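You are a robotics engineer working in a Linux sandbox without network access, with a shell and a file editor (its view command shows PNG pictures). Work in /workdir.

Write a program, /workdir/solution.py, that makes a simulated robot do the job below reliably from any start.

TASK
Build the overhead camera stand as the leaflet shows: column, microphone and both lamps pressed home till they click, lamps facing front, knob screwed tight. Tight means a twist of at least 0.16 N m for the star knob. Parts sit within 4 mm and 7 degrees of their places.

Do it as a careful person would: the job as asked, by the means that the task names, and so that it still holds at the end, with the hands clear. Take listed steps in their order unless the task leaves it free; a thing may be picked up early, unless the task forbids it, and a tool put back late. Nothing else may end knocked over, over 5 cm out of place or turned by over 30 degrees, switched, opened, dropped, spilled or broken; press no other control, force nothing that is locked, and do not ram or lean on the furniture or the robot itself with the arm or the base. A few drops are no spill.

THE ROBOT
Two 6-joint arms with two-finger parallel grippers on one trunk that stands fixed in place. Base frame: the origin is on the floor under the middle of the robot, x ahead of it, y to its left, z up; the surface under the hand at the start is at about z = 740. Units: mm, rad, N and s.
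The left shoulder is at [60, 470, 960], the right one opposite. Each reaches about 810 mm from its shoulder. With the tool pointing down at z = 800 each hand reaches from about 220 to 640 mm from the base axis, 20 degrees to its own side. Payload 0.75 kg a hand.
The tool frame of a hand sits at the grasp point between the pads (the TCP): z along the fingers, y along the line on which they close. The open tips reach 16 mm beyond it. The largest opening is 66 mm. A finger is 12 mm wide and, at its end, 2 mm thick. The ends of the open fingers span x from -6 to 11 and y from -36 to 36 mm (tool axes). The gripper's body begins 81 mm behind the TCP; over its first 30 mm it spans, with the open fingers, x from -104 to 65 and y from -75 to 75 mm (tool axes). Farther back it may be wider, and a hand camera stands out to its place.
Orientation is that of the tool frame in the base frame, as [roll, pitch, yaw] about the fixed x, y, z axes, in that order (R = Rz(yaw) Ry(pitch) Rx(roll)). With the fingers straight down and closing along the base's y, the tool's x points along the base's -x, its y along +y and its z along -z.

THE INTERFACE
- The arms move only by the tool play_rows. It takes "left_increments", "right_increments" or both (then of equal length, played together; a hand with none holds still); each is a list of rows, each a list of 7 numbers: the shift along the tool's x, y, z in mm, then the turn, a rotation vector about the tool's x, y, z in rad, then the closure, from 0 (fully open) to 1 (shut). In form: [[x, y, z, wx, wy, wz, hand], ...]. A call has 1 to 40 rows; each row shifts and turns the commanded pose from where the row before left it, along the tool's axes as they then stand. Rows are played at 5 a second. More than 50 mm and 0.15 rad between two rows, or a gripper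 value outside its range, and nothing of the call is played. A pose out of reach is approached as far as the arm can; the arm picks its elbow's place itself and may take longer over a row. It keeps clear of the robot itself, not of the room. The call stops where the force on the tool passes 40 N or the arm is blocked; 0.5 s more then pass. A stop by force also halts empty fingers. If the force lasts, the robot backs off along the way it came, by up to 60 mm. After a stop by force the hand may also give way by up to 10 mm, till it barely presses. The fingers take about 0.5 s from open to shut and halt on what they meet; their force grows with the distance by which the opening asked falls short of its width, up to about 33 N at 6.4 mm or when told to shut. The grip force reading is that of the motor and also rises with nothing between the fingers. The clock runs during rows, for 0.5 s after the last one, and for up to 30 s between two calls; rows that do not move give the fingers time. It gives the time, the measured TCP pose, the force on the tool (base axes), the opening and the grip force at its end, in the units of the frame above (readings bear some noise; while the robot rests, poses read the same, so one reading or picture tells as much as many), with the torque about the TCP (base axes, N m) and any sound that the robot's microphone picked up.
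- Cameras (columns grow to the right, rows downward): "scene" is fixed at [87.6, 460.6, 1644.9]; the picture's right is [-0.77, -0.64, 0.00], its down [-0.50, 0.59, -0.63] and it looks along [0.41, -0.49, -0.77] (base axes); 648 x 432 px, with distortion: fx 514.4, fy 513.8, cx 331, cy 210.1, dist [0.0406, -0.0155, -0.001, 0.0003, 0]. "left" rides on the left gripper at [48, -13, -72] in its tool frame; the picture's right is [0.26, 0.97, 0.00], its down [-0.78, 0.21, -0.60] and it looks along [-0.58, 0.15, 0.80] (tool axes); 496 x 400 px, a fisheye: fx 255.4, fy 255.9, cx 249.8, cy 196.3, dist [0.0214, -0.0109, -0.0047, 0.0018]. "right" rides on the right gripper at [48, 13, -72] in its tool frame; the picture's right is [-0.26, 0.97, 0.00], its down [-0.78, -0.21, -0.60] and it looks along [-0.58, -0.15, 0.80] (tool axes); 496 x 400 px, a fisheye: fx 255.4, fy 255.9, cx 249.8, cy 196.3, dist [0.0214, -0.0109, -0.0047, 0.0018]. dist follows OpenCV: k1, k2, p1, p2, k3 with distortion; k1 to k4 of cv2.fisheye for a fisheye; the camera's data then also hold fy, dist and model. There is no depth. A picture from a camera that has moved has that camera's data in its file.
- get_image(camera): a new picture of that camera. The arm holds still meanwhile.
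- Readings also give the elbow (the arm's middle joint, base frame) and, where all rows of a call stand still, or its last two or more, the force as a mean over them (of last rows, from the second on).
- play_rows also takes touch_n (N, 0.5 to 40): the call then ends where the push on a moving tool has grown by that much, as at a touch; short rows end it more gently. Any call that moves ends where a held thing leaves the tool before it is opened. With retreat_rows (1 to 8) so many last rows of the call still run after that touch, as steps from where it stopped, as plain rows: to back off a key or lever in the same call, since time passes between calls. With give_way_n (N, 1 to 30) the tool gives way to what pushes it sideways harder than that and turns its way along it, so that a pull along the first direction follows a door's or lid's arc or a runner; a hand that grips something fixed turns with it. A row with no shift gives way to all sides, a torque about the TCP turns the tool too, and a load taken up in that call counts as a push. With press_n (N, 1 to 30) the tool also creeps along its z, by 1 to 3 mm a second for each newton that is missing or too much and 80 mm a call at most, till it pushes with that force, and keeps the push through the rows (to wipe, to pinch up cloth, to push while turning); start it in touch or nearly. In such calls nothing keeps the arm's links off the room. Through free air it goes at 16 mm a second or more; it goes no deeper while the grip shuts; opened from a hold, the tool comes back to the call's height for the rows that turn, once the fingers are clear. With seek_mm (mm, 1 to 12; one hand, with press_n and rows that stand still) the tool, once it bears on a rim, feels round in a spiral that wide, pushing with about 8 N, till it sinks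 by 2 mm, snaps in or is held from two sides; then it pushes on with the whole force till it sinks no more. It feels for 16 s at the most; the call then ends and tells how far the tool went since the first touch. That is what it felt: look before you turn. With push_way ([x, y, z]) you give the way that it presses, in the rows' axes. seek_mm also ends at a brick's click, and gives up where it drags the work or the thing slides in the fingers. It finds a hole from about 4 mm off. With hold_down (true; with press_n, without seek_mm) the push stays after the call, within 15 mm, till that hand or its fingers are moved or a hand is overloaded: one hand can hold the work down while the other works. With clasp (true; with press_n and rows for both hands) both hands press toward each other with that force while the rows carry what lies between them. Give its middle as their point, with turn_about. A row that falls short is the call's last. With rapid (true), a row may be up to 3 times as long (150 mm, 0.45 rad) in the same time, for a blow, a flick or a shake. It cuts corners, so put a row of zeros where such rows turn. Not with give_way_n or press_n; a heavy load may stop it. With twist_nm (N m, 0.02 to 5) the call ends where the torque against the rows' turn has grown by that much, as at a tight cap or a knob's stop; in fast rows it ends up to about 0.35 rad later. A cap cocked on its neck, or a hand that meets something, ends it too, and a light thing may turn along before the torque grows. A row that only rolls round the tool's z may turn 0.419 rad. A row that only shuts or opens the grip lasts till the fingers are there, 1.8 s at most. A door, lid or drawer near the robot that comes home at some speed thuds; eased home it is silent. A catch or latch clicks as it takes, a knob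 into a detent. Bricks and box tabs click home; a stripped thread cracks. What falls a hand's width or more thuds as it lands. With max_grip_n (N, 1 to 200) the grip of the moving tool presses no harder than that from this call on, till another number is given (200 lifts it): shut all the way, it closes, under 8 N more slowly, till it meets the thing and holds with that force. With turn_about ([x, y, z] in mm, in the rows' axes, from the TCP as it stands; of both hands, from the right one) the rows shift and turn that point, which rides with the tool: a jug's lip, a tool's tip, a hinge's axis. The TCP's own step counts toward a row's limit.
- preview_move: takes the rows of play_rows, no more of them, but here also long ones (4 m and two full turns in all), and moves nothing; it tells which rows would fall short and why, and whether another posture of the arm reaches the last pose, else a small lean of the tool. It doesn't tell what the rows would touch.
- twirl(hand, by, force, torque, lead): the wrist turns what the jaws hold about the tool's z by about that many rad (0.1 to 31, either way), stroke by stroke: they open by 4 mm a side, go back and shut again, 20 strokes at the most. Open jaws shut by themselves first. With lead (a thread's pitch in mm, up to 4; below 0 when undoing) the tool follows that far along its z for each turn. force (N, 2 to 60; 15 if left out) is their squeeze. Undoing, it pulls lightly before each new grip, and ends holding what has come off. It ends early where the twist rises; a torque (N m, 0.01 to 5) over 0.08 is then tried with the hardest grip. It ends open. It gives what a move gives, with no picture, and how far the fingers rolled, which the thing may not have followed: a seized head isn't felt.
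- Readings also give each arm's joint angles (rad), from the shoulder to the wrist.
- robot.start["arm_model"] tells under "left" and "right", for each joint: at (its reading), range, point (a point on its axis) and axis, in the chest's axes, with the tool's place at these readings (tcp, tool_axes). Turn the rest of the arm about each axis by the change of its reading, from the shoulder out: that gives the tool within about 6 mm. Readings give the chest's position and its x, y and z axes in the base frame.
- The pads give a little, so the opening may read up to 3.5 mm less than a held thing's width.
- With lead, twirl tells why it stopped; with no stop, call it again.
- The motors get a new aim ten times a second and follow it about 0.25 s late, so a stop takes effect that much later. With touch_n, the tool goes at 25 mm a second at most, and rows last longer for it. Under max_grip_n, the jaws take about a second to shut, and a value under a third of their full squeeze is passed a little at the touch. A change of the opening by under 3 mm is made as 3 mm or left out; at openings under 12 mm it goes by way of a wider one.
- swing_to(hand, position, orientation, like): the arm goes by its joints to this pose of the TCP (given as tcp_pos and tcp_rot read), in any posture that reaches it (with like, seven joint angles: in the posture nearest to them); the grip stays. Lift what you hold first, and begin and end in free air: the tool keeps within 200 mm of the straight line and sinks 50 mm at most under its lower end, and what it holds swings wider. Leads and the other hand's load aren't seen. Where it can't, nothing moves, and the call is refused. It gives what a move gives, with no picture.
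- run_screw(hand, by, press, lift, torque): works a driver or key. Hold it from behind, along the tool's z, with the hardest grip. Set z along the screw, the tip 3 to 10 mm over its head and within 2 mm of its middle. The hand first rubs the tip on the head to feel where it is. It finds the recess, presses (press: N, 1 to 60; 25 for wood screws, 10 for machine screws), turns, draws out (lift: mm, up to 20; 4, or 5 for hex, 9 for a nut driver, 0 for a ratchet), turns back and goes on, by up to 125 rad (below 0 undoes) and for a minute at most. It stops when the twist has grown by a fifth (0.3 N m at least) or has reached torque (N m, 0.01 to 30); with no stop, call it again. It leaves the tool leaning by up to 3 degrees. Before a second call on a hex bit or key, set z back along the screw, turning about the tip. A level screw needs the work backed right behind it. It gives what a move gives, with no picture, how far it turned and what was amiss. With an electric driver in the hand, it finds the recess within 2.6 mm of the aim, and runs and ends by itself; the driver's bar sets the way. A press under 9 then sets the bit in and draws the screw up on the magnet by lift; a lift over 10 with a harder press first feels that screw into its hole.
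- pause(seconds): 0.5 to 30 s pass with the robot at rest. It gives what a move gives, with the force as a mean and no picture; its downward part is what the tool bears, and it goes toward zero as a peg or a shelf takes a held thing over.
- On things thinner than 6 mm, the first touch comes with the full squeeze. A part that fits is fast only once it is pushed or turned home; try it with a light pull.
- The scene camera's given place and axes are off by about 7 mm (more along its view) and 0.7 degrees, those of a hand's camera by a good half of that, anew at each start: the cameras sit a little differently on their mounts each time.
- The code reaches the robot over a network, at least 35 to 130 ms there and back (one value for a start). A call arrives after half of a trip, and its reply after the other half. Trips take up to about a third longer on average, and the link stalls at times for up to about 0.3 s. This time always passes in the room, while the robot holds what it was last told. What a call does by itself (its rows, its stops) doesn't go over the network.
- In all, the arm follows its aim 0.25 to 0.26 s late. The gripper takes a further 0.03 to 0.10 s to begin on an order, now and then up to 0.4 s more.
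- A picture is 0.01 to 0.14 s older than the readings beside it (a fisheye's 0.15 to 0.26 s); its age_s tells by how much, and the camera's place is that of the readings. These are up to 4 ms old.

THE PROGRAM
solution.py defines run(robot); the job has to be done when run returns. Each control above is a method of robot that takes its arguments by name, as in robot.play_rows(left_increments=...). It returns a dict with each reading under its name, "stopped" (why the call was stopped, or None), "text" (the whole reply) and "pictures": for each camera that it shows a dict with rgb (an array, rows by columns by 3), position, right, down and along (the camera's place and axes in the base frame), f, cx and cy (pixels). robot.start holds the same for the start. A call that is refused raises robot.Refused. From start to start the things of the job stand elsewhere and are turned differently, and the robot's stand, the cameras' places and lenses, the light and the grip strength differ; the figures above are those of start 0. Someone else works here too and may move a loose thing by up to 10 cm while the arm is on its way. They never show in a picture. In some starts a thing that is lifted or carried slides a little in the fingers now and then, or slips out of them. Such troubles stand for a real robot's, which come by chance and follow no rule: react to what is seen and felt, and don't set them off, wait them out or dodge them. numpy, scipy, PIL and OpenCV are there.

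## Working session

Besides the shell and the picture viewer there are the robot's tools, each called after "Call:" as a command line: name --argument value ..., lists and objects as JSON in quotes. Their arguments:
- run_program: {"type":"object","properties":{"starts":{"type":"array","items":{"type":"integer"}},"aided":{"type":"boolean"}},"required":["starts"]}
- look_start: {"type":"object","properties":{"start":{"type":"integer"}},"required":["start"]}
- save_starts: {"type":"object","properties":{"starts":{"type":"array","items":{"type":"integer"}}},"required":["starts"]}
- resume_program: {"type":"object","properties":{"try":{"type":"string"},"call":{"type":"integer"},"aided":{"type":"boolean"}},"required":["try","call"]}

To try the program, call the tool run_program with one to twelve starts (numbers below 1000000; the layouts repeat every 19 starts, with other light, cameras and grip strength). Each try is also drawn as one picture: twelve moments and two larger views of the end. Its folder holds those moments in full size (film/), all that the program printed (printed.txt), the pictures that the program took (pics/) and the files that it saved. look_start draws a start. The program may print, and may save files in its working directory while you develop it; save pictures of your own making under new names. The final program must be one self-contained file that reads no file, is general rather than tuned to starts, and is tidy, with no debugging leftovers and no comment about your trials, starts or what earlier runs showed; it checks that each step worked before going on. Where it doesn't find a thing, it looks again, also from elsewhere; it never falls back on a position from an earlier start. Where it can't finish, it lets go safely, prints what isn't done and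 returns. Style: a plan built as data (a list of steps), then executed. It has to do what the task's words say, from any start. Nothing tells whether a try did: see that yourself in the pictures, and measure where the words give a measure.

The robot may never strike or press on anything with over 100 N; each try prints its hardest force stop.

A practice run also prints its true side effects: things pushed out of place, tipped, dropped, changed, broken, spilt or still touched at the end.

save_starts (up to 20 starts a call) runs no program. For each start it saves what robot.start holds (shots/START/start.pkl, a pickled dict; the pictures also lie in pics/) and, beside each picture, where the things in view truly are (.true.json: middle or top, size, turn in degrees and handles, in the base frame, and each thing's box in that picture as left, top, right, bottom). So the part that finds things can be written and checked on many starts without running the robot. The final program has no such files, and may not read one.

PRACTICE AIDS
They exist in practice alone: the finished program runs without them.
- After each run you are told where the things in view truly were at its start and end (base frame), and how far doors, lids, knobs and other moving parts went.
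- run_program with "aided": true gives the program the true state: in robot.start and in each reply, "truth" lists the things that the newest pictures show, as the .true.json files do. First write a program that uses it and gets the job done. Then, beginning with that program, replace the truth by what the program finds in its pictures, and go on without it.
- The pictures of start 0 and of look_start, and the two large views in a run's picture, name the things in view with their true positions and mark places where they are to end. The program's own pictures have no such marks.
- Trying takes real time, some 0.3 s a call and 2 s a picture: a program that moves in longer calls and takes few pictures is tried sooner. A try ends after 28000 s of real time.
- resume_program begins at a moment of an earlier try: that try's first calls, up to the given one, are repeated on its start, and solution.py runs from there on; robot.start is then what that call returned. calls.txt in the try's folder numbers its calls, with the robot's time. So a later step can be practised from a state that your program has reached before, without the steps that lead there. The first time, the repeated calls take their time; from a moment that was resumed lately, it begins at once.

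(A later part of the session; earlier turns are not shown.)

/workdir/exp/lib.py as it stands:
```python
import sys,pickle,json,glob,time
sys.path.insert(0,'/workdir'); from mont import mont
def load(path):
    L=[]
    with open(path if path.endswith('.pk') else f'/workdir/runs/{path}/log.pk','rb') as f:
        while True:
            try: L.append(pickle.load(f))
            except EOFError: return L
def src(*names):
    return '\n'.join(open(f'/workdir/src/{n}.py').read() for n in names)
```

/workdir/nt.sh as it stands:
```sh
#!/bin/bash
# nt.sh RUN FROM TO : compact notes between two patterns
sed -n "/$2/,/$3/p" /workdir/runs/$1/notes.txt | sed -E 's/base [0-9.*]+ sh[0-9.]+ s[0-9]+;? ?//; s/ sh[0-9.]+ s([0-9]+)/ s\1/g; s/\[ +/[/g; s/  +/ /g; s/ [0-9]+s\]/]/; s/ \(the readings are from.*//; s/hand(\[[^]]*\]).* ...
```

Call:
run_program --starts '[19,20,23,7,27,29,14,37]' --aided true

```text
start 19: the program ran to its end; ended at 925 s after 460 calls; force stops 0; side effects: none; picture: runs/015_start19/film.png
truly, at the start (base frame, mm): camera stand base middle [531.0, -23.0, 766.0], turned -69.0 degrees; battery pack middle [289.0, -289.0, 777.0], turned 160.0 degrees; short spacer middle [587.0, 181.0, 769.0], turned -86.0 degrees; lamp bar middle [502.0, 245.0, 779.0], turned -86.0 degrees; long spacer middle [582.0, 250.0, 778.0], turned -86.0 degrees; camera boom middle [471.0, -190.0, 781.0], turned -90.0 degrees; counterweight middle [569.0, -343.0, 770.0], turned 90.0 degrees; small camera middle [390.0, -330.0, 766.0], turned -90.0 degrees; square column middle [577.0, 320.0, 824.0], turned -86.0 degrees; little lamp middle [419.0, 284.0, 776.0], turned -86.0 degrees; little lamp middle [426.0, 194.0, 776.0], turned -86.0 degrees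; star knob middle [460.0, -270.0, 771.0], turned -90.0 degrees; microphone middle [470.0, -345.0, 781.0], turned -90.0 degrees; column parts board middle [497.0, 244.0, 753.0], turned -86.0 degrees; boom parts board middle [465.0, -270.0, 753.0], turned -90.0 degrees
truly, at the end (base frame, mm): camera stand base middle [346.0, -30.0, 766.0], turned -87.0 degrees; battery pack middle [304.0, -81.0, 795.0], turned -86.0 degrees; short spacer middle [367.0, -30.0, 803.0], turned -177.0 degrees; lamp bar middle [367.0, -30.0, 827.0], turned -87.0 degrees; long spacer middle [367.0, -29.0, 860.0], turned -177.0 degrees; camera boom middle [338.0, -31.0, 895.0], turned -87.0 degrees; counterweight middle [426.0, -26.0, 904.0], turned 127.0 degrees; small camera middle [255.0, -35.0, 893.0], turned -86.0 degrees; square column middle [366.0, -29.0, 838.0], turned -177.0 degrees; little lamp middle [363.0, 48.0, 844.0], turned -88.0 degrees; little lamp middle [371.0, -108.0, 844.0], turned -87.0 degrees; star knob middle [366.0, -29.0, 920.0], turned -55.0 degrees; microphone middle [312.0, -32.0, 914.0], turned -42.0 degrees; boom parts board middle [465.0, -270.0, 753.0], turned -90.0 degrees; column parts board middle [497.0, 244.0, 753.0], turned -86.0 degrees; blue drape middle [665.0, 563.0, 758.0], its own corners [[631.0, 576.0, 741.0], [566.0, 503.0, 759.0], [724.0, 551.0, 741.0], [685.0, 647.0, 741.0]], 28% lying open
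All is done.

start 20: the program ran to its end; ended at 1336 s after 546 calls; force stops 0; side effects: none; picture: runs/015_start20/film.png
truly, at the start (base frame, mm): camera stand base middle [544.0, -27.0, 766.0], turned -80.0 degrees; battery pack middle [610.0, -341.0, 781.0], turned -91.0 degrees; short spacer middle [639.0, 212.0, 769.0], turned -84.0 degrees; lamp bar middle [552.0, 274.0, 779.0], turned -84.0 degrees; long spacer middle [632.0, 282.0, 778.0], turned -84.0 degrees; camera boom middle [533.0, -190.0, 781.0], turned -91.0 degrees; counterweight middle [359.0, -348.0, 752.0], turned -3.0 degrees; small camera middle [450.0, -328.0, 766.0], turned -91.0 degrees; square column middle [625.0, 351.0, 824.0], turned -84.0 degrees; little lamp middle [468.0, 310.0, 776.0], turned -84.0 degrees; little lamp middle [477.0, 221.0, 776.0], turned -84.0 degrees; star knob middle [521.0, -270.0, 771.0], turned -91.0 degrees; microphone middle [530.0, -345.0, 781.0], turned -91.0 degrees; boom parts board middle [526.0, -270.0, 753.0], turned -91.0 degrees
truly, at the end (base frame, mm): camera stand base middle [397.0, -47.0, 766.0], turned -91.0 degrees; battery pack middle [352.0, -94.0, 795.0], turned -90.0 degrees; short spacer middle [418.0, -47.0, 803.0], turned 179.0 degrees; lamp bar middle [418.0, -47.0, 827.0], turned -91.0 degrees; long spacer middle [418.0, -47.0, 860.0], turned 179.0 degrees; camera boom middle [389.0, -46.0, 895.0], turned -91.0 degrees; counterweight middle [477.0, -48.0, 904.0], turned 74.0 degrees; small camera middle [306.0, -43.0, 893.0], turned -91.0 degrees; square column middle [417.0, -47.0, 838.0], turned 179.0 degrees; little lamp middle [419.0, 31.0, 844.0], turned -90.0 degrees; little lamp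 middle [416.0, -125.0, 844.0], turned -91.0 degrees; star knob middle [417.0, -47.0, 920.0], turned -76.0 degrees; microphone middle [362.0, -45.0, 914.0], turned -47.0 degrees; boom parts board middle [526.0, -270.0, 753.0], turned -91.0 degrees; column parts board middle [547.0, 273.0, 753.0], turned -84.0 degrees
Trouble: knob the knob does not come tight
All is done.

start 23: the program ran to its end; ended at 977 s after 480 calls; force stops 1, the hardest at 40 N; side effects: none; picture: runs/015_start23/film.png
truly, at the start (base frame, mm): camera stand base middle [510.0, -80.0, 766.0], turned -83.0 degrees; battery pack middle [550.0, -390.0, 781.0], turned -90.0 degrees; short spacer middle [568.0, 126.0, 769.0], turned -83.0 degrees; lamp bar middle [481.0, 187.0, 779.0], turned -83.0 degrees; long spacer middle [560.0, 196.0, 778.0], turned -83.0 degrees; camera boom middle [471.0, -240.0, 781.0], turned -90.0 degrees; counterweight middle [515.0, -463.0, 760.0], turned 107.0 degrees; small camera middle [390.0, -380.0, 766.0], turned -90.0 degrees; square column middle [552.0, 265.0, 824.0], turned -83.0 degrees; little lamp middle [396.0, 222.0, 776.0], turned -83.0 degrees; little lamp middle [406.0, 133.0, 776.0], turned -83.0 degrees; star knob middle [460.0, -320.0, 771.0], turned -90.0 degrees; microphone middle [451.0, -364.0, 768.0], turned 173.0 degrees; boom parts board middle [465.0, -320.0, 753.0], turned -90.0 degrees; column parts board middle [476.0, 186.0, 753.0], turned -83.0 degrees
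truly, at the end (base frame, mm): camera stand base middle [347.0, -61.0, 766.0], turned -90.0 degrees; battery pack middle [302.0, -109.0, 795.0], turned -90.0 degrees; short spacer middle [367.0, -61.0, 803.0], turned -90.0 degrees; lamp bar middle [367.0, -61.0, 827.0], turned -90.0 degrees; long spacer middle [367.0, -61.0, 860.0], turned -180.0 degrees; camera boom middle [338.0, -61.0, 895.0], turned -90.0 degrees; counterweight middle [427.0, -61.0, 904.0], turned -157.0 degrees; small camera middle [256.0, -62.0, 893.0], turned -90.0 degrees; square column middle [367.0, -61.0, 838.0], turned -180.0 degrees; little lamp middle [367.0, 17.0, 844.0], turned -90.0 degrees; little lamp middle [367.0, -139.0, 844.0], turned -89.0 degrees; star knob middle [367.0, -61.0, 920.0], turned -72.0 degrees; microphone middle [312.0, -61.0, 914.0], turned -178.0 degrees; boom parts board middle [465.0, -321.0, 753.0], turned -90.0 degrees; blue drape middle [664.0, 514.0, 758.0], its own corners [[631.0, 527.0, 741.0], [566.0, 453.0, 759.0], [724.0, 502.0, 741.0], [684.0, 597.0, 741.0]], 28% lying open; column parts board middle [476.0, 186.0, 753.0], turned -83.0 degrees
All is done.

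start 7: the program ran to its end; ended at 993 s after 507 calls; force stops 0; side effects: none; picture: runs/015_start7/film.png
truly, at the start (base frame, mm): camera stand base middle [470.0, -139.0, 766.0], turned -83.0 degrees; battery pack middle [500.0, -440.0, 781.0], turned -90.0 degrees; short spacer middle [536.0, 65.0, 769.0], turned -93.0 degrees; lamp bar middle [460.0, 139.0, 779.0], turned -93.0 degrees; long spacer middle [540.0, 135.0, 778.0], turned -93.0 degrees; camera boom middle [421.0, -290.0, 781.0], turned -90.0 degrees; counterweight middle [484.0, -528.0, 757.0], turned 159.0 degrees; small camera middle [340.0, -430.0, 766.0], turned -90.0 degrees; square column middle [543.0, 205.0, 824.0], turned -93.0 degrees; little lamp middle [382.0, 187.0, 776.0], turned -93.0 degrees; little lamp middle [378.0, 97.0, 776.0], turned -93.0 degrees; star knob middle [410.0, -370.0, 771.0], turned -90.0 degrees; microphone middle [419.0, -417.0, 768.0], turned -27.0 degrees; column parts board middle [455.0, 139.0, 753.0], turned -93.0 degrees; boom parts board middle [415.0, -370.0, 753.0], turned -90.0 degrees; leaflet middle [736.0, -398.0, 873.0], turned -70.0 degrees
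truly, at the end (base frame, mm): camera stand base middle [288.0, -92.0, 766.0], turned -91.0 degrees; battery pack middle [242.0, -140.0, 795.0], turned -91.0 degrees; short spacer middle [308.0, -92.0, 803.0], turned 179.0 degrees; lamp bar middle [308.0, -92.0, 827.0], turned -91.0 degrees; long spacer middle [309.0, -93.0, 860.0], turned 180.0 degrees; camera boom middle [279.0, -92.0, 895.0], turned -90.0 degrees; counterweight middle [368.0, -93.0, 905.0], turned 5.0 degrees; small camera middle [196.0, -93.0, 892.0], turned -90.0 degrees; square column middle [308.0, -92.0, 838.0], turned 179.0 degrees; little lamp middle [309.0, -14.0, 844.0], turned -91.0 degrees; little lamp middle [307.0, -170.0, 844.0], turned -90.0 degrees; star knob middle [308.0, -92.0, 920.0], turned -118.0 degrees; microphone middle [253.0, -92.0, 914.0], turned 142.0 degrees; boom parts board middle [415.0, -370.0, 753.0], turned -90.0 degrees; blue drape middle [615.0, 463.0, 758.0], its own corners [[581.0, 476.0, 741.0], [516.0, 403.0, 759.0], [674.0, 451.0, 741.0], [635.0, 547.0, 741.0]], 28% lying open
All is done.

start 27: the program ran to its end; ended at 943 s after 458 calls; force stops 0; side effects: none; picture: runs/015_start27/film.png
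truly, at the start (base frame, mm): camera stand base middle [476.0, 24.0, 766.0], turned -101.0 degrees; battery pack middle [500.0, -290.0, 781.0], turned -90.0 degrees; short spacer middle [535.0, 440.0, 751.0], turned -1.0 degrees; lamp bar middle [461.0, 277.0, 779.0], turned -87.0 degrees; long spacer middle [541.0, 280.0, 778.0], turned -87.0 degrees; camera boom middle [421.0, -140.0, 781.0], turned -90.0 degrees; counterweight middle [358.0, -371.0, 757.0], turned 180.0 degrees; small camera middle [340.0, -280.0, 766.0], turned -90.0 degrees; square column middle [538.0, 350.0, 824.0], turned -87.0 degrees; little lamp middle [379.0, 318.0, 776.0], turned -87.0 degrees; little lamp middle [383.0, 228.0, 776.0], turned -87.0 degrees; star knob middle [410.0, -220.0, 771.0], turned -90.0 degrees; microphone middle [406.0, -283.0, 768.0], turned -139.0 degrees; boom parts board middle [415.0, -220.0, 753.0], turned -90.0 degrees; column parts board middle [456.0, 276.0, 753.0], turned -87.0 degrees
truly, at the end (base frame, mm): camera stand base middle [346.0, 38.0, 766.0], turned -95.0 degrees; battery pack middle [298.0, -6.0, 795.0], turned -94.0 degrees; lamp bar middle [367.0, 37.0, 827.0], turned -95.0 degrees; long spacer middle [366.0, 37.0, 860.0], turned -96.0 degrees; camera boom middle [337.0, 39.0, 895.0], turned -95.0 degrees; counterweight middle [426.0, 30.0, 904.0], turned -17.0 degrees; small camera middle [255.0, 46.0, 893.0], turned -95.0 degrees; little lamp middle [373.0, 114.0, 844.0], turned -94.0 degrees; little lamp middle [360.0, -41.0, 844.0], turned -97.0 degrees; star knob middle [366.0, 36.0, 920.0], turned -78.0 degrees; microphone middle [311.0, 41.0, 914.0], turned -64.0 degrees; column parts board middle [456.0, 276.0, 753.0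], turned -87.0 degrees; boom parts board middle [414.0, -220.0, 753.0], turned -90.0 degrees; blue drape middle [615.0, 613.0, 758.0], its own corners [[581.0, 626.0, 741.0], [516.0, 553.0, 759.0], [674.0, 601.0, 741.0], [635.0, 697.0, 741.0]], 28% lying open
All is done.

start 29: the program ran to its end; ended at 3722 s after 1505 calls; force stops 0; side effects: none; picture: runs/015_start29/film.png
truly, at the start (base frame, mm): camera stand base middle [548.0, -14.0, 766.0], turned -107.0 degrees; battery pack middle [620.0, -436.0, 777.0], turned 171.0 degrees; short spacer middle [647.0, 209.0, 769.0], turned -92.0 degrees; lamp bar middle [570.0, 282.0, 779.0], turned -92.0 degrees; long spacer middle [650.0, 279.0, 778.0], turned -92.0 degrees; camera boom middle [509.0, -190.0, 781.0], turned -90.0 degrees; counterweight middle [342.0, -376.0, 757.0], turned 88.0 degrees; small camera middle [427.0, -329.0, 766.0], turned -90.0 degrees; square column middle [653.0, 349.0, 824.0], turned -92.0 degrees; little lamp middle [492.0, 330.0, 776.0], turned -92.0 degrees; little lamp middle [488.0, 240.0, 776.0], turned -92.0 degrees; star knob middle [497.0, -270.0, 771.0], turned -90.0 degrees; microphone middle [515.0, -333.0, 768.0], turned 163.0 degrees; boom parts board middle [502.0, -270.0, 753.0], turned -90.0 degrees; leaflet middle [828.0, -260.0, 873.0], turned -103.0 degrees
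truly, at the end (base frame, mm): camera stand base middle [410.0, 31.0, 766.0], turned -94.0 degrees; battery pack middle [362.0, -14.0, 795.0], turned -93.0 degrees; short spacer middle [430.0, 29.0, 803.0], turned -94.0 degrees; lamp bar middle [430.0, 29.0, 827.0], turned -94.0 degrees; long spacer middle [430.0, 29.0, 860.0], turned -94.0 degrees; camera boom middle [401.0, 31.0, 894.0], turned -94.0 degrees; counterweight middle [342.0, -376.0, 757.0], turned 88.0 degrees; small camera middle [427.0, -329.0, 766.0], turned -90.0 degrees; square column middle [430.0, 29.0, 838.0], turned -94.0 degrees; little lamp middle [435.0, 107.0, 844.0], turned -94.0 degrees; little lamp middle [426.0, -48.0, 844.0], turned -92.0 degrees; star knob middle [427.0, -10.0, 844.0], turned -37.0 degrees; microphone middle [514.0, -337.0, 768.0], turned -123.0 degrees; boom parts board middle [503.0, -269.0, 753.0], turned -90.0 degrees
Trouble: knob the knob does not come tight
Trouble: knob the knob does not come tight
Trouble: knob the knob does not come tight
Trouble: knob the knob does not come tight
Trouble: knob the knob does not come tight
Not done: tighten the knob, fit the counterweight, fit the microphone, press the microphone, fit the camera

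start 14: the program ran to its end; ended at 1051 s after 454 calls; force stops 0; side effects: cs boom is still touched; picture: runs/015_start14/film.png
truly, at the start (base frame, mm): camera stand base middle [550.0, -35.0, 766.0], turned -95.0 degrees; battery pack middle [615.0, -437.0, 777.0], turned -51.0 degrees; short spacer middle [642.0, 189.0, 769.0], turned -92.0 degrees; lamp bar middle [563.0, 261.0, 779.0], turned -92.0 degrees; long spacer middle [643.0, 259.0, 778.0], turned -92.0 degrees; camera boom middle [521.0, -190.0, 781.0], turned -90.0 degrees; counterweight middle [603.0, -282.0, 770.0], turned -104.0 degrees; small camera middle [440.0, -330.0, 766.0], turned -90.0 degrees; square column middle [645.0, 329.0, 824.0], turned -92.0 degrees; little lamp middle [485.0, 308.0, 776.0], turned -92.0 degrees; little lamp middle [482.0, 218.0, 776.0], turned -92.0 degrees; star knob middle [510.0, -270.0, 771.0], turned -90.0 degrees; microphone middle [524.0, -333.0, 768.0], turned 178.0 degrees; column parts board middle [558.0, 261.0, 753.0], turned -92.0 degrees; boom parts board middle [515.0, -270.0, 753.0], turned -90.0 degrees
truly, at the end (base frame, mm): camera stand base middle [378.0, -41.0, 766.0], turned -89.0 degrees; battery pack middle [333.0, -90.0, 795.0], turned 91.0 degrees; short spacer middle [397.0, -40.0, 803.0], turned 1.0 degrees; lamp bar middle [398.0, -40.0, 827.0], turned -89.0 degrees; long spacer middle [397.0, -41.0, 860.0], turned -179.0 degrees; camera boom middle [320.0, -471.0, 1010.0], turned 180.0 degrees; counterweight middle [603.0, -282.0, 770.0], turned -104.0 degrees; small camera middle [440.0, -330.0, 766.0], turned -90.0 degrees; square column middle [398.0, -40.0, 838.0], turned -179.0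 degrees; little lamp middle [396.0, 38.0, 844.0], turned -88.0 degrees; little lamp middle [400.0, -118.0, 844.0], turned -86.0 degrees; star knob middle [510.0, -270.0, 771.0], turned -90.0 degrees; microphone middle [524.0, -334.0, 768.0], turned -121.0 degrees; boom parts board middle [515.0, -270.0, 753.0], turned -90.0 degrees; column parts board middle [558.0, 261.0, 753.0], turned -91.0 degrees
Trouble: short spacer the short spacer has left its seat
Trouble: boom the base is not to be found
Trouble: boom there is no place for the boom
Trouble: boom a hand is not free
Trouble: boom there is no place for the boom
Trouble: boom a hand is not free
Trouble: boom there is no place for the boom
Trouble: boom a hand is not free
Trouble: boom there is no place for the boom
Trouble: boom a hand is not free
Trouble: boom there is no place for the boom
Not done: fit the boom, fit the knob, tighten the knob, fit the counterweight, fit the microphone, press the microphone, fit the camera

start 37: the program ran to its end; ended at 984 s after 474 calls; force stops 0; side effects: none; picture: runs/015_start37/film.png
truly, at the start (base frame, mm): camera stand base middle [524.0, 15.0, 766.0], turned -94.0 degrees; battery pack middle [394.0, -402.0, 751.0], turned -178.0 degrees; short spacer middle [625.0, 398.0, 751.0], turned 123.0 degrees; lamp bar middle [470.0, 280.0, 779.0], turned -90.0 degrees; long spacer middle [550.0, 280.0, 778.0], turned -90.0 degrees; camera boom middle [471.0, -140.0, 781.0], turned -90.0 degrees; counterweight middle [521.0, -308.0, 770.0], turned 122.0 degrees; small camera middle [390.0, -280.0, 766.0], turned -90.0 degrees; square column middle [550.0, 350.0, 824.0], turned -90.0 degrees; little lamp middle [390.0, 325.0,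 776.0], turned -90.0 degrees; little lamp middle [390.0, 235.0, 776.0], turned -90.0 degrees; star knob middle [460.0, -220.0, 771.0], turned -90.0 degrees; microphone middle [470.0, -295.0, 781.0], turned -90.0 degrees; column parts board middle [465.0, 280.0, 753.0], turned -90.0 degrees; boom parts board middle [465.0, -220.0, 753.0], turned -90.0 degrees
truly, at the end (base frame, mm): camera stand base middle [339.0, 33.0, 766.0], turned -91.0 degrees; battery pack middle [293.0, -15.0, 795.0], turned -91.0 degrees; lamp bar middle [359.0, 33.0, 827.0], turned -91.0 degrees; camera boom middle [331.0, 33.0, 895.0], turned -91.0 degrees; small camera middle [248.0, 34.0, 893.0], turned -91.0 degrees; little lamp middle [361.0, 111.0, 844.0], turned -91.0 degrees; little lamp middle [357.0, -45.0, 844.0], turned -91.0 degrees; star knob middle [359.0, 33.0, 920.0], turned -58.0 degrees; microphone middle [304.0, 34.0, 914.0], turned -48.0 degrees; column parts board middle [465.0, 280.0, 753.0], turned -90.0 degrees; boom parts board middle [465.0, -220.0, 753.0], turned -90.0 degrees
All is done.
```

```bash
cd /workdir; for r in runs/015_*; do echo $r $(ls -la --time-style=full-iso $r/state* | awk '{print $7}' | sed -n '1p;$p' | cut -c1-8) $(grep '==' $r/notes.txt | tail -1); done; ./nt.sh 015_start29 '== do_fit knob' '== recover' | head -90
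```

```text
runs/015_start14 10:57:17 11:42:50 [453 1049s] == park cpu 134
runs/015_start19 10:57:17 11:39:20 [459 918s] == park cpu 77
runs/015_start20 10:57:17 11:50:54 [545 1329s] == park cpu 103
runs/015_start23 10:57:17 11:40:48 [479 971s] == park cpu 95
runs/015_start27 10:57:53 11:38:56 [457 936s] == park cpu 85
runs/015_start29 10:57:52 12:18:34 [1504 3721s] == park cpu 128
runs/015_start37 10:57:56 11:39:41 [473 977s] == park cpu 74
runs/015_start7 10:57:54 11:42:15 [506 986s] == park cpu 80
[332] == do_fit knob cpu 54
[334] look r knob 0.93*0.93 s1
[337] look r knob 0.94*0.93 s1
[339] took knob right cost 1.1 w34.6 c[0 0 20] open50.6 lean 24/24 read w34.2 [493.2 -267.9 757.8] t0.3 y-90.1
[340] do_fit short [-0.2 -1.5 1.5] F [-0.5 -0.4 -2.9]
[341] look r knob 0.91*0.92 s1 h[3.4 0.2 9.6]
[343] look r stand 0.77; knob 0.86*0.97 s0 miss[-2.5 -0.9 25.3] t0.4 y0.5 ERR[0.6 1. -0.1] tt1/0 h[3.4 0.1 9.6]; column NONE
[345] look r stand 0.77; knob 0.83*0.96 s0 miss[-1. -0.7 16.5] t0.1 y0.3 ERR[0. 1.1 0.1] tt1/0 h[3.4 0.1 9.6]; column NONE
[346] run short [-0.5 -0.8 -3.4] F [-0.4 -1.7 12.5] miss [-0.7 0.6 8. ]
[348] look r stand 0.79; knob 0.78*0.95 s1 miss[0.1 0.3 8.2] t0.6 y0.3 ERR[0. 1. -0.2] tt0/0 h[3.4 0.1 9.6]; column NONE
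[353] look r stand 0.77; column NONE
[353] choose knob 0.75 at[-0.3 0.1 7.9] t0.4 y0.5
[353] == do_tighten knob cpu 57
[356] look l stand 0.75; knob 0.84*0.97 s1 miss[0.1 0.1 8. ] t0.0 y0.3 ERR[0.1 0.8 0.5] tt0/0
[363] roll True q6 2.10 w35.0 [423.2 32.1 944.5] [-0.03, -0.05, 0.02] [-4.3, 3.3, -0.8] ([429.0, 29.0, 931.0], 27.0)
[367] roll True q6 2.10 w0.0 [424.8 32.2 944.3] [0.09, 0.06, 0.02] [4.0, -5.3, 1.7] ([427.0, -10.0, 844.0], -37.0)
[371] roll True q6 2.10 w0.0 [424.8 33.1 946.8] [-0.12, -0.05, 0.01] [-3.6, 4.3, -1.4] ([427.0, -10.0, 844.0], -37.0)
[375] roll True q6 2.09 w0.0 [424.9 32.8 945.9] [-0.01, 0.01, -0.01] [-2.2, 0.9, -0.6] ([427.0, -10.0, 844.0], -37.0)
[379] roll True q6 2.09 w0.0 [424.7 33.4 945.8] [-0.09, 0.01, 0.01] [-1.4, 1.7, -0.8] ([427.0, -10.0, 844.0], -37.0)
[383] look l stand 0.69; knob NONE miss[0. 0. 2.] t0.0 y0.0 ERR[-39.1 1. 77.5] tt94/0; boom 0.76*0.99 s2
[385] look l stand 0.66; knob NONE miss[0. -0. 2.] t0.0 y0.0 ERR[-39.1 1. 77.5] tt94/0
[391] roll True q6 2.10 w0.0 [426.8 30.7 940.2] [0.06, -0.01, 0.03] [0.6, -1.8, 1.3] ([427.0, -10.0, 844.0], -37.0)
[395] roll True q6 2.10 w0.0 [426.4 31.7 938.6] [-0.07, -0.1, 0.02] [-1.6, 2.6, -1.1] ([427.0, -10.0, 844.0], -37.0)
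[399] roll True q6 2.09 w0.0 [427.2 31. 941. ] [0.08, 0.08, 0.01] [3.4, -3.3, 1.4] ([427.0, -10.0, 844.0], -37.0)
[403] roll True q6 2.09 w0.0 [426.2 31.1 940.5] [-0.09, -0.04, 0.02] [-3.2, 3.3, -0.6] ([427.0, -10.0, 844.0], -37.0)
[407] roll True q6 2.09 w0.0 [426.4 31.8 940.7] [0.05, 0.03, 0.01] [0.0, -0.3, 0.4] ([427.0, -10.0, 844.0], -37.0)
[411] look l stand 0.68; knob NONE miss[0. -0. 2.] t0.0 y0.0 ERR[-39.1 1. 77.5] tt94/0; boom 0.76*1.00 s1
[413] look l stand 0.67; knob NONE miss[0. -0. 2.] t0.0 y0.0 ERR[-39.1 1. 77.5] tt94/0
[420] roll True q6 2.09 w0.0 [426.4 30.7 939.3] [0.12, 0.02, 0.05] [4.0, -3.6, 1.1] ([427.0, -10.0, 844.0], -37.0)
[424] roll True q6 2.09 w0.0 [425.4 31.5 940.3] [0.03, 0.08, 0.03] [2.1, -1.3, 0.4] ([427.0, -10.0, 844.0], -37.0)
[428] roll True q6 2.09 w0.0 [425.7 31.1 940.7] [-0.04, 0.02, 0.03] [-1.0, 0.8, -0.2] ([427.0, -10.0, 844.0], -37.0)
[432] roll True q6 2.09 w0.0 [425.7 30.5 939.5] [0.09, 0.06, 0.01] [3.4, -4.3, 1.6] ([427.0, -10.0, 844.0], -37.0)
[436] roll True q6 2.09 w0.0 [426.4 30.7 939. ] [0.05, 0.11, -0.02] [3.0, -3.9, 1.6] ([427.0, -10.0, 844.0], -37.0)
[440] look l stand 0.68; knob NONE miss[0. -0. 2.] t0.0 y0.0 ERR[-39.1 1. 77.5] tt94/0; boom 0.75*1.00 s1
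[442] look l stand 0.66; knob NONE miss[0. -0. 2.] t0.0 y0.0 ERR[-39.1 1.1 77.5] tt94/0
[449] roll True q6 2.08 w0.0 [425.4 31.6 937.9] [-0.09, -0.08, 0.01] [-4.8, 5.6, -2.1] ([427.0, -10.0, 844.0], -37.0)
[453] roll True q6 2.08 w0.0 [425.4 32.1 938.1] [-0.08, -0.11, 0.02] [-4.5, 4.4, -1.6] ([427.0, -10.0, 844.0], -37.0)
[457] roll True q6 2.08 w0.0 [425.7 32.1 936.5] [-0.07, -0.06, 0.02] [-1.0, 1.0, -0.6] ([427.0, -10.0, 844.0], -37.0)
[461] roll True q6 2.08 w0.0 [425.6 32. 936.5] [-0.09, -0.06, 0.02] [-2.3, 1.9, -1.8] ([427.0, -10.0, 844.0], -37.0)
[465] roll True q6 2.08 w0.0 [425.6 32. 938.6] [0.04, 0.07, 0.0] [-0.3, 0.0, 0.4] ([427.0, -10.0, 844.0], -37.0)
[469] look l stand 0.70; knob NONE miss[0. -0. 2.] t0.0 y0.0 ERR[-39.1 1. 77.5] tt94/0; boom 0.78*1.00 s1
[471] look l stand 0.67; knob NONE miss[0. -0. 2.] t0.0 y0.0 ERR[-39.1 1.1 77.5] tt94/0
[478] roll True q6 2.07 w0.0 [425.5 32.6 937.1] [-0.03, 0.01, 0.03] [0.7, -0.4, 0.2] ([427.0, -10.0, 844.0], -37.0)
[482] roll True q6 2.07 w0.0 [425. 32.8 937. ] [-0.13, -0.06, 0.01] [-3.9, 4.2, -2.5] ([427.0, -10.0, 844.0], -37.0)
[486] roll True q6 2.07 w0.0 [424.9 31.9 938.4] [-0.12, -0.05, 0.0] [-4.5, 6.0, -2.1] ([427.0, -10.0, 844.0], -37.0)
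[490] roll True q6 2.08 w0.0 [425.8 31.9 937.2] [0.15, 0.01, 0.01] [3.5, -4.9, 1.8] ([427.0, -10.0, 844.0], -37.0)
[494] roll True q6 2.07 w0.0 [425.4 31.5 938. ] [0.01, 0.0, 0.01] [-0.4, 0.9, -0.5] ([427.0, -10.0, 844.0], -37.0)
[498] look l stand 0.70; knob NONE miss[0. 0. 2.] t0.0 y0.0 ERR[-39.1 1. 77.5] tt94/0; boom 0.77*1.00 s1
[500] look l stand 0.67; knob NONE miss[0. 0. 2.] t0.0 y0.0 ERR[-39.1 1. 77.5] tt94/0
[506] roll True q6 2.07 w0.0 [425.8 32.2 935.2] [-0.1, -0.06, 0.04] [-3.4, 1.9, -1.6] ([427.0, -10.0, 844.0], -37.0)
[510] roll True q6 2.07 w0.0 [426.3 31.6 935.7] [-0.04, 0.03, 0.02] [0.2, -0.4, 0.9] ([427.0, -10.0, 844.0], -37.0)
[514] roll True q6 2.07 w0.0 [425.2 32.1 936.1] [0.05, 0.03, 0.01] [1.3, -2.1, 1.3] ([427.0, -10.0, 844.0], -37.0)
[518] roll True q6 2.07 w0.0 [425.2 31.7 936.9] [-0.07, -0.1, 0.0] [-2.2, 2.9, -0.7] ([427.0, -10.0, 844.0], -37.0)
[522] roll True q6 2.07 w0.0 [425.7 31.1 938.7] [0.05, 0.05, 0.03] [0.1, -2.1, 0.6] ([427.0, -10.0, 844.0], -37.0)
[526] look l stand 0.69; knob NONE miss[0. -0. 2.] t0.0 y0.0 ERR[-39.1 1. 77.5] tt94/0; boom 0.76*1.00 s1
[528] look l stand 0.66; knob NONE miss[0. -0. 2.] t0.0 y0.0 ERR[-39.1 1. 77.5] tt94/0
[535] roll True q6 2.06 w0.0 [425.7 31.1 934.3] [-0.12, -0.05, -0.02] [-1.0, 1.6, -0.8] ([427.0, -10.0, 844.0], -37.0)
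[539] roll True q6 2.06 w0.0 [426.2 30.6 937. ] [0.02, 0.01, 0.02] [-1.0, 0.8, 0.1] ([427.0, -10.0, 844.0], -37.0)
[543] roll True q6 2.06 w0.0 [425.5 31.4 934.5] [-0.01, 0.05, -0.02] [0.7, -0.8, 1.1] ([427.0, -10.0, 844.0], -37.0)
[547] roll True q6 2.06 w0.0 [425.1 31.6 934.9] [-0.08, 0.02, 0.01] [-0.3, 1.7, -0.8] ([427.0, -10.0, 844.0], -37.0)
[551] roll True q6 2.06 w0.0 [425.8 30.9 935.8] [-0.07, -0.1, 0.01] [-3.1, 4.3, -2.5] ([427.0, -10.0, 844.0], -37.0)
[555] look l stand 0.70; knob NONE miss[0. -0. 2.] t0.0 y0.0 ERR[-39.1 1. 77.5] tt94/0; boom 0.76*1.00 s1
[557] look l stand 0.68; knob NONE miss[0. -0. 2.] t0.0 y0.0 ERR[-39.1 1.1 77.5] tt94/0
[565] roll True q6 2.06 w0.0 [424.6 32. 935.8] [-0.01, 0.02, 0.02] [-0.8, 0.9, -1.4] ([427.0, -10.0, 844.0], -37.0)
[569] roll True q6 2.06 w0.0 [425.5 30.9 937.9] [0.01, 0.02, 0.01] [2.5, -3.0, 0.7] ([427.0, -10.0, 844.0], -37.0)
[573] roll True q6 2.05 w0.0 [425.2 31.7 937.9] [-0.09, -0.03, 0.01] [-1.4, 0.7, -1.2] ([427.0, -10.0, 844.0], -37.0)
[577] roll True q6 2.05 w0.0 [424.9 32.1 937.4] [-0.1, -0.03, 0.01] [-1.5, 1.1, -0.3] ([427.0, -10.0, 844.0], -37.0)
[581] roll True q6 2.05 w0.0 [424.9 31.7 939.3] [-0.05, -0.04, 0.01] [-3.4, 3.2, -1.4] ([427.0, -10.0, 844.0], -37.0)
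[585] look l stand 0.69; knob NONE miss[0. -0. 2.] t0.0 y0.0 ERR[-39.1 1. 77.5] tt94/0; boom 0.77*0.99 s1
[585] TROUBLE the knob does not come tight 
[585] == recover cpu 72
```

View /workdir/runs/015_start19/film.png

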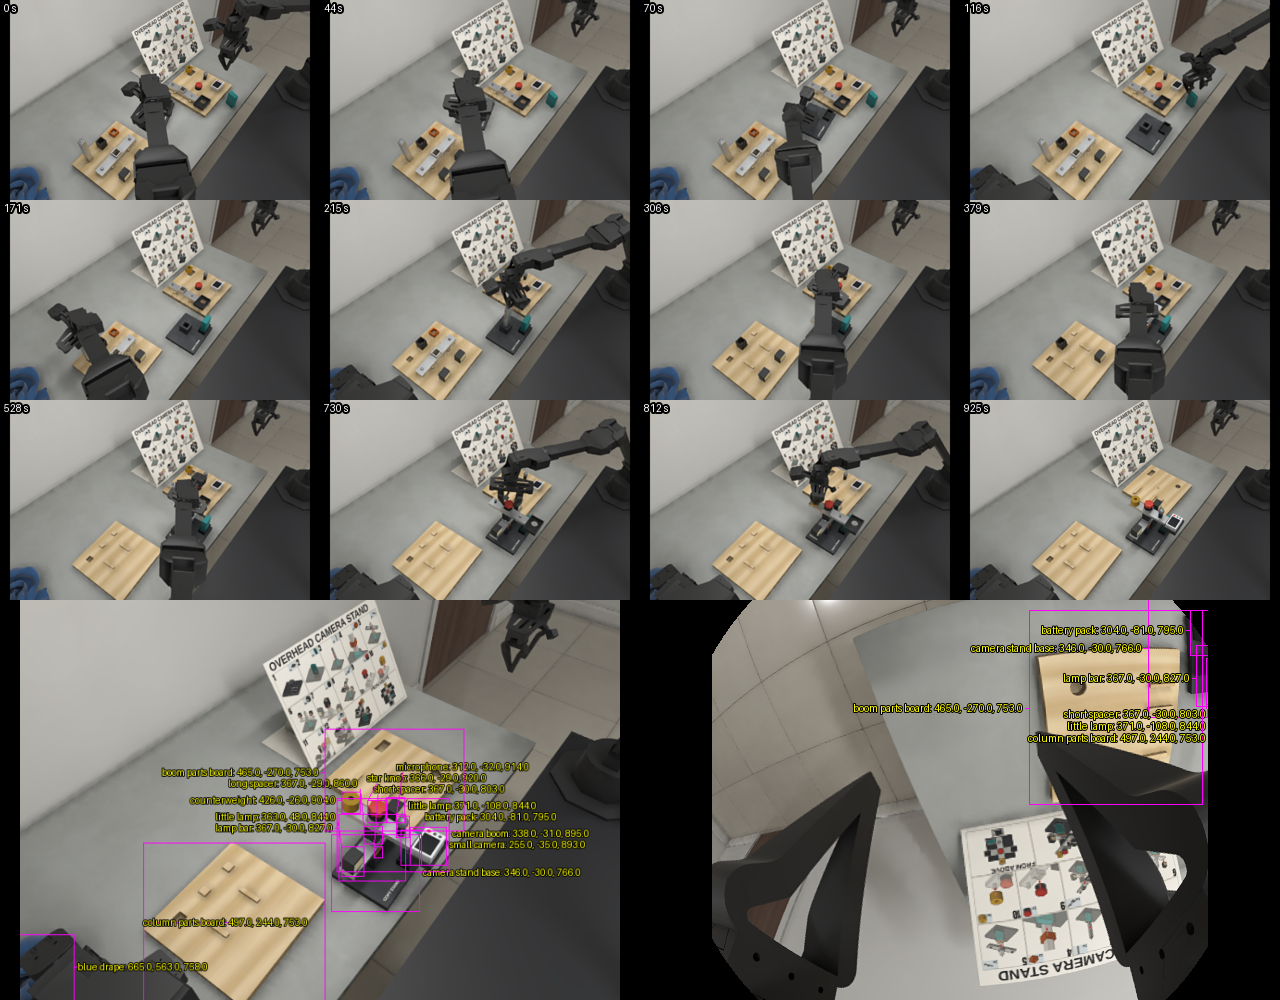

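```bash
cd /workdir/exp; cat > tr2.py <<'EOF'
"""tr2.py RUN c0 c1 [truthname]: per-call readings"""
from lib import *
np.set_printoptions(precision=1,suppress=True,linewidth=220)
L=load(sys.argv[1]); a,b=int(sys.argv[2]),int(sys.argv[3]); name=sys.argv[4] if len(sys.argv)>4 else None
for i in range(a,b+1):
    n,k,o=L[i]
    if n=='get_image': print(i,'pic',k['camera'],[(t['centre'],t['tilt'],t['yaw']) for t in o.get('truth',[]) if t['name']==name]); continue
    s=k.get('hand') or ('left' if 'left_increments' in k else 'right'); R=np.array(k.get(s+'_increments',np.zeros((0,7))))
    print(i,n[:5],s[0],len(R),R[:,:6].sum(0),'g',R[-1,6].round(2) if len(R) else '',{x:y for x,y in k.items() if 'incre' not in x and x not in('like','hand','position','orientation')},np.array(o[s+'_tcp_pos']),'w',o[s+'_grip_width'],'F',np.array(o[s+'_wrist_force']),o.get('heard',''),(o['stopped'] or '')[:50],[(t['centre'],t['tilt'],t['yaw']) for t in o.get('truth',[]) if t['name']==name])
EOF
python3 tr2.py 015_start29 353 368 'star knob'; cd ..; for r in 19 20 23 7 27 37; do echo "--- $r"; ./nt.sh 015_start$r '== do_tighten' '== do_fit counter' 170 | grep -v '^\[[0-9]*\] *< ' | head -40 | sed -E 's/\[-?[0-9.]+, -?[0-9.]+, (-?[0-9.]+)\] \[[^]]*\] \(/\1 (/' | head -7; done
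```

```text
--- 19
[310] == do_tighten knob cpu 58
[312] look r stand 0.80; knob 0.91*0.98 s2 miss[-0.5 0.2 7.5] t0.3 y0.1 ERR[-0. 0.7 0. ] tt0/0
[318] roll True q6 2.09 w34.9 [365.8 -29.8 942.1] 0.03 ([366.0, -29.0, 927.0], 64.0)
[322] roll True q6 2.09 w34.7 [365.5 -29.6 942.6] 0.0 ([366.0, -29.0, 926.0], -175.0)
[326] roll True q6 2.09 w34.9 [365.3 -29.9 942.9] 0.07 ([366.0, -30.0, 925.0], -54.0)
[330] roll True q6 2.08 w34.6 [365.3 -29.9 943.2] 0.07 ([366.0, -29.0, 924.0], 67.0)
[334] roll True q6 2.09 w34.4 [365.7 -29.7 942.3] 0.04 ([366.0, -29.0, 923.0], -173.0)
--- 20
[331] == do_tighten knob cpu 76
[333] look r stand 0.76; knob 0.86*0.98 s1 miss[0.1 0.2 7.3] t0.0 y-0.2 ERR[0.2 0.1 -0.1] tt0/0
[339] roll True q6 2.10 w34.6 [419.4 -49.9 942.9] 0.04 ([417.0, -47.0, 927.0], 62.0)
[343] roll True q6 2.09 w34.6 [419.1 -49.7 943.3] 0.05 ([417.0, -47.0, 926.0], -173.0)
[347] roll True q6 2.09 w34.6 [419.2 -49.7 945.3] 0.07 ([417.0, -47.0, 925.0], -50.0)
[351] roll True q6 2.09 w34.6 [419. -49.8 945.3] 0.04 ([417.0, -47.0, 924.0], 74.0)
[355] roll True q6 2.09 w34.2 [419.1 -49.7 945.8] 0.02 ([417.0, -47.0, 923.0], -165.0)
--- 23
[335] == do_tighten knob cpu 77
[337] look r stand 0.80; knob 0.85*0.95 s2 miss[-0.7 -0. 7.6] t0.4 y0.2 ERR[-0.5 0.6 0.2] tt0/0
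[343] roll True q6 2.09 w34.6 [362.6 -57. 942.4] 0.03 ([367.0, -61.0, 927.0], 46.0)
[347] roll True q6 2.09 w34.8 [362.5 -56.5 942.7] 0.06 ([367.0, -61.0, 926.0], 167.0)
[351] roll True q6 2.08 w34.4 [361.9 -56.5 945.4] 0.02 ([367.0, -61.0, 925.0], -73.0)
[355] roll True q6 2.09 w34.0 [362.3 -56.3 945.7] 0.07 ([367.0, -61.0, 924.0], 50.0)
[359] roll True q6 2.09 w33.9 [362.1 -56. 946.6] 0.05 ([367.0, -61.0, 923.0], 171.0)
--- 7
[360] == do_tighten knob cpu 59
[362] look r stand 0.79; knob 0.88*0.95 s1 miss[0.4 -0.2 7.7] t0.2 y0.4 ERR[0.5 0.5 0.2] tt0/0
[368] roll True q6 2.09 w34.8 [308.1 -91.5 942.4] 0.09 ([308.0, -92.0, 927.0], 58.0)
[372] roll True q6 2.09 w34.8 [308.3 -91.9 942.4] 0.05 ([308.0, -92.0, 926.0], 179.0)
[376] roll True q6 2.09 w34.8 [308.3 -91.5 942.4] 0.09 ([308.0, -92.0, 925.0], -61.0)
[380] roll True q6 2.09 w34.8 [308.7 -92.2 942.4] 0.02 ([308.0, -92.0, 924.0], 59.0)
[384] roll True q6 2.09 w34.4 [308.4 -91.7 942.6] 0.06 ([308.0, -92.0, 924.0], 179.0)
--- 27
[306] == do_tighten knob cpu 60
[309] look l stand 0.74; knob 0.83*0.99 s1 miss[-0.1 0. 7.4] t0.2 y0.1 ERR[-0.1 1. -0.1] tt0/0
[316] roll True q6 2.09 w34.8 [363.1 35.1 943.5] 0.05 ([366.0, 36.0, 927.0], 41.0)
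[320] roll True q6 2.09 w34.8 [363.4 35.5 944.4] 0.05 ([366.0, 36.0, 926.0], 162.0)
[324] roll True q6 2.09 w34.8 [363.8 35.4 943.7] 0.04 ([366.0, 36.0, 925.0], -77.0)
[328] roll True q6 2.09 w34.4 [363.5 35.2 945.1] 0.02 ([366.0, 36.0, 924.0], 43.0)
[332] roll True q6 2.09 w34.4 [363.4 35.1 944.9] 0.06 ([366.0, 36.0, 923.0], 164.0)
--- 37
[326] == do_tighten knob cpu 57
[329] look l stand 0.79; knob 0.87*0.94 s1 miss[-0.3 -0. 7.6] t0.2 y-0.4 ERR[0. 0.7 0.2] tt0/0
[336] roll True q6 2.10 w34.8 [369.7 36.2 942.5] 0.05 ([359.0, 33.0, 927.0], 59.0)
[340] roll True q6 2.09 w34.8 [369. 36. 942.9] 0.07 ([359.0, 33.0, 926.0], 179.0)
[344] roll True q6 2.09 w34.8 [369.4 36.2 942.9] 0.05 ([359.0, 33.0, 925.0], -61.0)
[348] roll True q6 2.09 w34.8 [369.3 36.3 942.5] 0.03 ([359.0, 33.0, 924.0], 59.0)
[352] roll True q6 2.09 w34.4 [369.4 36.2 943.2] 0.04 ([359.0, 33.0, 923.0], 180.0)Traceback (most recent call last):
  File "/workdir/exp/tr2.py", line 3, in <module>
    np.set_printoptions(precision=1,suppress=True,linewidth=220)
    ^^
NameError: name 'np' is not defined
```

```bash
cd /workdir/exp; sed -i 's/^from lib import \*/from lib import *\nimport numpy as np/' tr2.py; python3 tr2.py 015_start29 353 368 'star knob' | cut -c1-230; cd ..;  ./nt.sh 015_start20 '== do_tighten' '== do_fit counter' 200 | sed -E 's/\[-?[0-9.]+, -?[0-9.]+, (-?[0-9.]+)\] \[[^]]*\] \(/\1 (/' | tail -n +8
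```

```text
353 pic right [([430.0, 29.0, 927.0], 0, -94.0)]
354 play_ r 30 [ 373.6 -424.9 -105.     0.3    0.5    0.9] g 0.0 {} [ 335.  -505.2 1030.8] w 66.1 F [ 3.5 -0.1  1.1]   [([430.0, 29.0, 927.0], 0, -94.0)]
355 play_ l 28 [-292.2 -426.    86.6    0.1   -0.1    0.9] g 0.0 {} [427.   27.3 973.8] w 65.7 F [1.  0.5 2.9]   [([430.0, 29.0, 927.0], 0, -94.0)]
356 pic left [([430.0, 29.0, 927.0], 0, -94.0)]
357 play_ l 3 [0. 0. 0. 0. 0. 0.] g 0.3 {} [426.7  27.4 971. ] w 46.0 F [-3.5  4.8 -0.5]   [([430.0, 29.0, 927.0], 0, -94.0)]
358 play_ l 9 [ 4.6 -0.2 28.7 -0.   0.  -0. ] g 0.3 {} [426.8  26.  944.6] w 46.0 F [ 0.8 -1.4  2. ]   [([430.0, 29.0, 927.0], 0, -94.0)]
359 play_ l 3 [-2.1  2.3 -2.9  0.  -0.  -0. ] g 0.3 {} [426.9  25.8 942.5] w 46.0 F [-6.   6.6 -1.7]   [([430.0, 29.0, 927.0], 0, -94.0)]
360 play_ l 2 [ -0.4  -1.4 -10.5  -0.   -0.    0. ] g 0.3 {} [427.   25.9 942.7] w 46.0 F [ 1.9 -2.1  1.6]   [([430.0, 29.0, 927.0], 0, -94.0)]
361 play_ l 7 [ 0.   0.   0.   0.   0.  -2.1] g 0.3 {} [426.2  25.9 940.6] w 46.0 F [ 2.6 -3.2  0.5]   [([430.0, 29.0, 927.0], 0, -94.0)]
362 play_ l 3 [0. 0. 0. 0. 0. 0.] g 1.0 {'max_grip_n': 10.0} [426.8  26.1 942.9] w 35.0 F [-0.6  3.2  0. ]   [([430.0, 30.0, 929.0], 0, -93.0)]
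363 play_ l 16 [0.  0.  0.  0.  0.  4.2] g 1.0 {'twist_nm': 0.1} [425.3  25.3 944.5] w 35.0 F [-4.3  3.3 -0.8]   [([429.0, 29.0, 931.0], 11, 27.0)]
364 play_ l 3 [0. 0. 0. 0. 0. 0.] g 0.3 {'max_grip_n': 200.0} [425.7  25.4 945. ] w 46.0 F [-3.7  4.5 -2.3]   [([427.0, -10.0, 844.0], 94, -37.0)]
365 play_ l 12 [ 0.   0.   0.   0.   0.  -4.2] g 0.3 {} [426.6  25.4 942.9] w 46.0 F [ 0.3 -0.3 -0.3]   [([427.0, -10.0, 844.0], 94, -37.0)]
366 play_ l 3 [0. 0. 0. 0. 0. 0.] g 1.0 {'max_grip_n': 10.0} [426.3  25.2 943.1] w 0.0 F [ 3.6 -5.5  1.7]   [([427.0, -10.0, 844.0], 94, -37.0)]
367 play_ l 16 [0.  0.  0.  0.  0.  4.2] g 1.0 {'twist_nm': 0.1} [426.8  25.6 944.4] w 0.0 F [ 4.  -5.3  1.7]   [([427.0, -10.0, 844.0], 94, -37.0)]
368 play_ l 3 [0. 0. 0. 0. 0. 0.] g 0.3 {'max_grip_n': 200.0} [426.9  26.1 942.5] w 45.6 F [ 4.8 -5.6  1.9]   [([427.0, -10.0, 844.0], 94, -37.0)]
[359] look r stand 0.72; knob 0.84*0.97 s2 miss[0.4 -0.3 3.4] t0.2 y-0.3 ERR[0.7 0.5 -0. ] tt0/0; boom 0.70*0.97 s3
[361] look r stand 0.72; knob 0.86*0.96 s1 miss[0.3 -0.2 3.7] t0.4 y0.1 ERR[0.5 0.6 0.3] tt0/0
[367] roll True q6 2.09 w34.6 [419.2 -49.1 938.8] -0.01 ([417.0, -47.0, 923.0], -44.0)
[371] roll True q6 2.09 w34.6 [419.7 -49.2 939.5] 0.03 ([417.0, -47.0, 922.0], 77.0)
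[375] roll True q6 2.09 w34.6 [419.7 -49. 940. ] 0.03 ([417.0, -47.0, 921.0], -161.0)
[379] roll True q6 2.09 w34.6 [419.3 -49.4 940.2] 0.06 ([417.0, -47.0, 920.0], -41.0)
[383] < play_rows stopped in row 3 (right hand): the torque grew by the amount asked; the commanded pose is now the measured one
[383] roll False q6 -1.71 w34.6 [420.1 -49.9 940.7] -0.2 ([418.0, -47.0, 920.0], -67.0)
[387] look r stand 0.73; knob 0.76*0.96 s2 miss[-0. -0.1 -0.5] t0.2 y0.1 ERR[-0.4 0.1 -0.9] tt0/0; boom 0.70*0.99 s1
[390] look r stand 0.76; knob 0.84*0.93 s1 miss[0. -0. 0.2] t0.2 y0.0 ERR[-0.4 0.4 -0.3] tt0/0
[393] < twirl fingers rolled: 0.0 strokes: 2 stopped: the twist at the wrist rose to the torque asked for
[396] look r stand 0.71; knob 0.88*0.96 s1 miss[0. 0.2 0.9] t0.2 y0.4 ERR[-0.2 0.8 0.4] tt0/0; boom 0.64*0.96 s3
[399] look r stand 0.75; knob 0.83*0.95 s2 miss[0.1 0.2 0.5] t0.2 y-0.2 ERR[-0.2 0.8 0. ] tt0/0
[402] < twirl fingers rolled: 0.0 strokes: 2 stopped: the twist at the wrist rose to the torque asked for
[405] look r stand 0.73; knob 0.84*0.96 s1 miss[0.2 0.1 0.9] t0.1 y0.0 ERR[-0. 0.7 0.4] tt0/0; boom 0.72*0.95 s3
[408] look r stand 0.74; knob 0.85*0.96 s1 miss[0.2 0.1 0.7] t0.2 y0.0 ERR[-0.1 0.7 0.3] tt0/0
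[411] < twirl fingers rolled: 0.314 strokes: 2 stopped: the twist at the wrist rose to the torque asked for
[414] look r stand 0.76; knob 0.87*0.96 s1 miss[-0. 0.1 0.2] t0.2 y-0.1 ERR[-0.2 0.8 -0.3] tt0/0; boom 0.75*0.94 s1
[417] look r stand 0.76; knob 0.86*0.95 s1 miss[-0. 0.1 0.1] t0.3 y-0.5 ERR[-0.2 0.8 -0.3] tt0/0
[421] < twirl fingers rolled: 0.0 strokes: 2 stopped: the twist at the wrist rose to the torque asked for
[424] look r stand 0.77; knob 0.84*0.95 s1 miss[0.1 0. 0.6] t0.1 y-0.2 ERR[-0. 0.8 0.1] tt0/0; boom 0.75*0.98 s1
[427] look r stand 0.74; knob 0.80*0.95 s1 miss[0.2 0. 0.3] t0.2 y-0.5 ERR[-0. 0.8 -0.1] tt0/0
[430] < twirl fingers rolled: 0.0 strokes: 2 stopped: the twist at the wrist rose to the torque asked for
[433] look r stand 0.73; knob 0.84*0.96 s1 miss[0.3 0.2 0.6] t0.0 y0.4 ERR[0.1 1. 0.2] tt0/0; boom 0.67*0.96 s3
[436] look r stand 0.75; knob 0.83*0.95 s2 miss[0.2 0.2 0.5] t0.2 y0.5 ERR[-0. 0.9 0.1] tt0/0
[441] < twirl fingers rolled: 0.0 strokes: 2 stopped: the twist at the wrist rose to the torque asked for
[444] look r stand 0.77; knob 0.85*0.96 s1 miss[0.1 0. 0.6] t0.0 y0.2 ERR[-0.1 0.8 0.2] tt0/0; boom 0.78*0.96 s4
[444] TROUBLE the knob does not come tight 
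[444] == recover cpu 86
[444] == do_tighten knob cpu 86
[447] look r stand 0.76; knob 0.84*0.95 s1 miss[0.1 0.1 0.4] t0.2 y0.1 ERR[-0.1 0.8 -0. ] tt0/0
[454] < play_rows stopped in row 2 (right hand): the torque grew by the amount asked; the commanded pose is now the measured one
[454] roll False q6 -2.02 w35.3 [421.6 -50.3 936.7] -0.16 ([417.0, -47.0, 920.0], -73.0)
[458] look r stand 0.71; knob 0.88*0.94 s1 miss[0. -0.2 0.1] t0.1 y0.5 ERR[-0.2 0.5 -0.4] tt0/0; boom 0.67*0.99 s1
[461] look r stand 0.75; knob 0.85*0.95 s1 miss[0. -0.1 0.3] t0.1 y0.0 ERR[-0.2 0.6 -0.2] tt0/0
[465] < twirl fingers rolled: 0.0 strokes: 2 stopped: the twist at the wrist rose to the torque asked for
[468] look r stand 0.79; knob 0.89*0.96 s1 miss[0. 0. 0.1] t0.1 y0.2 ERR[-0.2 0.7 -0.3] tt0/0; boom 0.76*1.00 s0
[469] look r stand 0.79; column NONE
[469] choose knob 0.87 at[0.1 0.1 0.1] t0.4 y15.0
[469] == do_fit counterweight cpu 89
```

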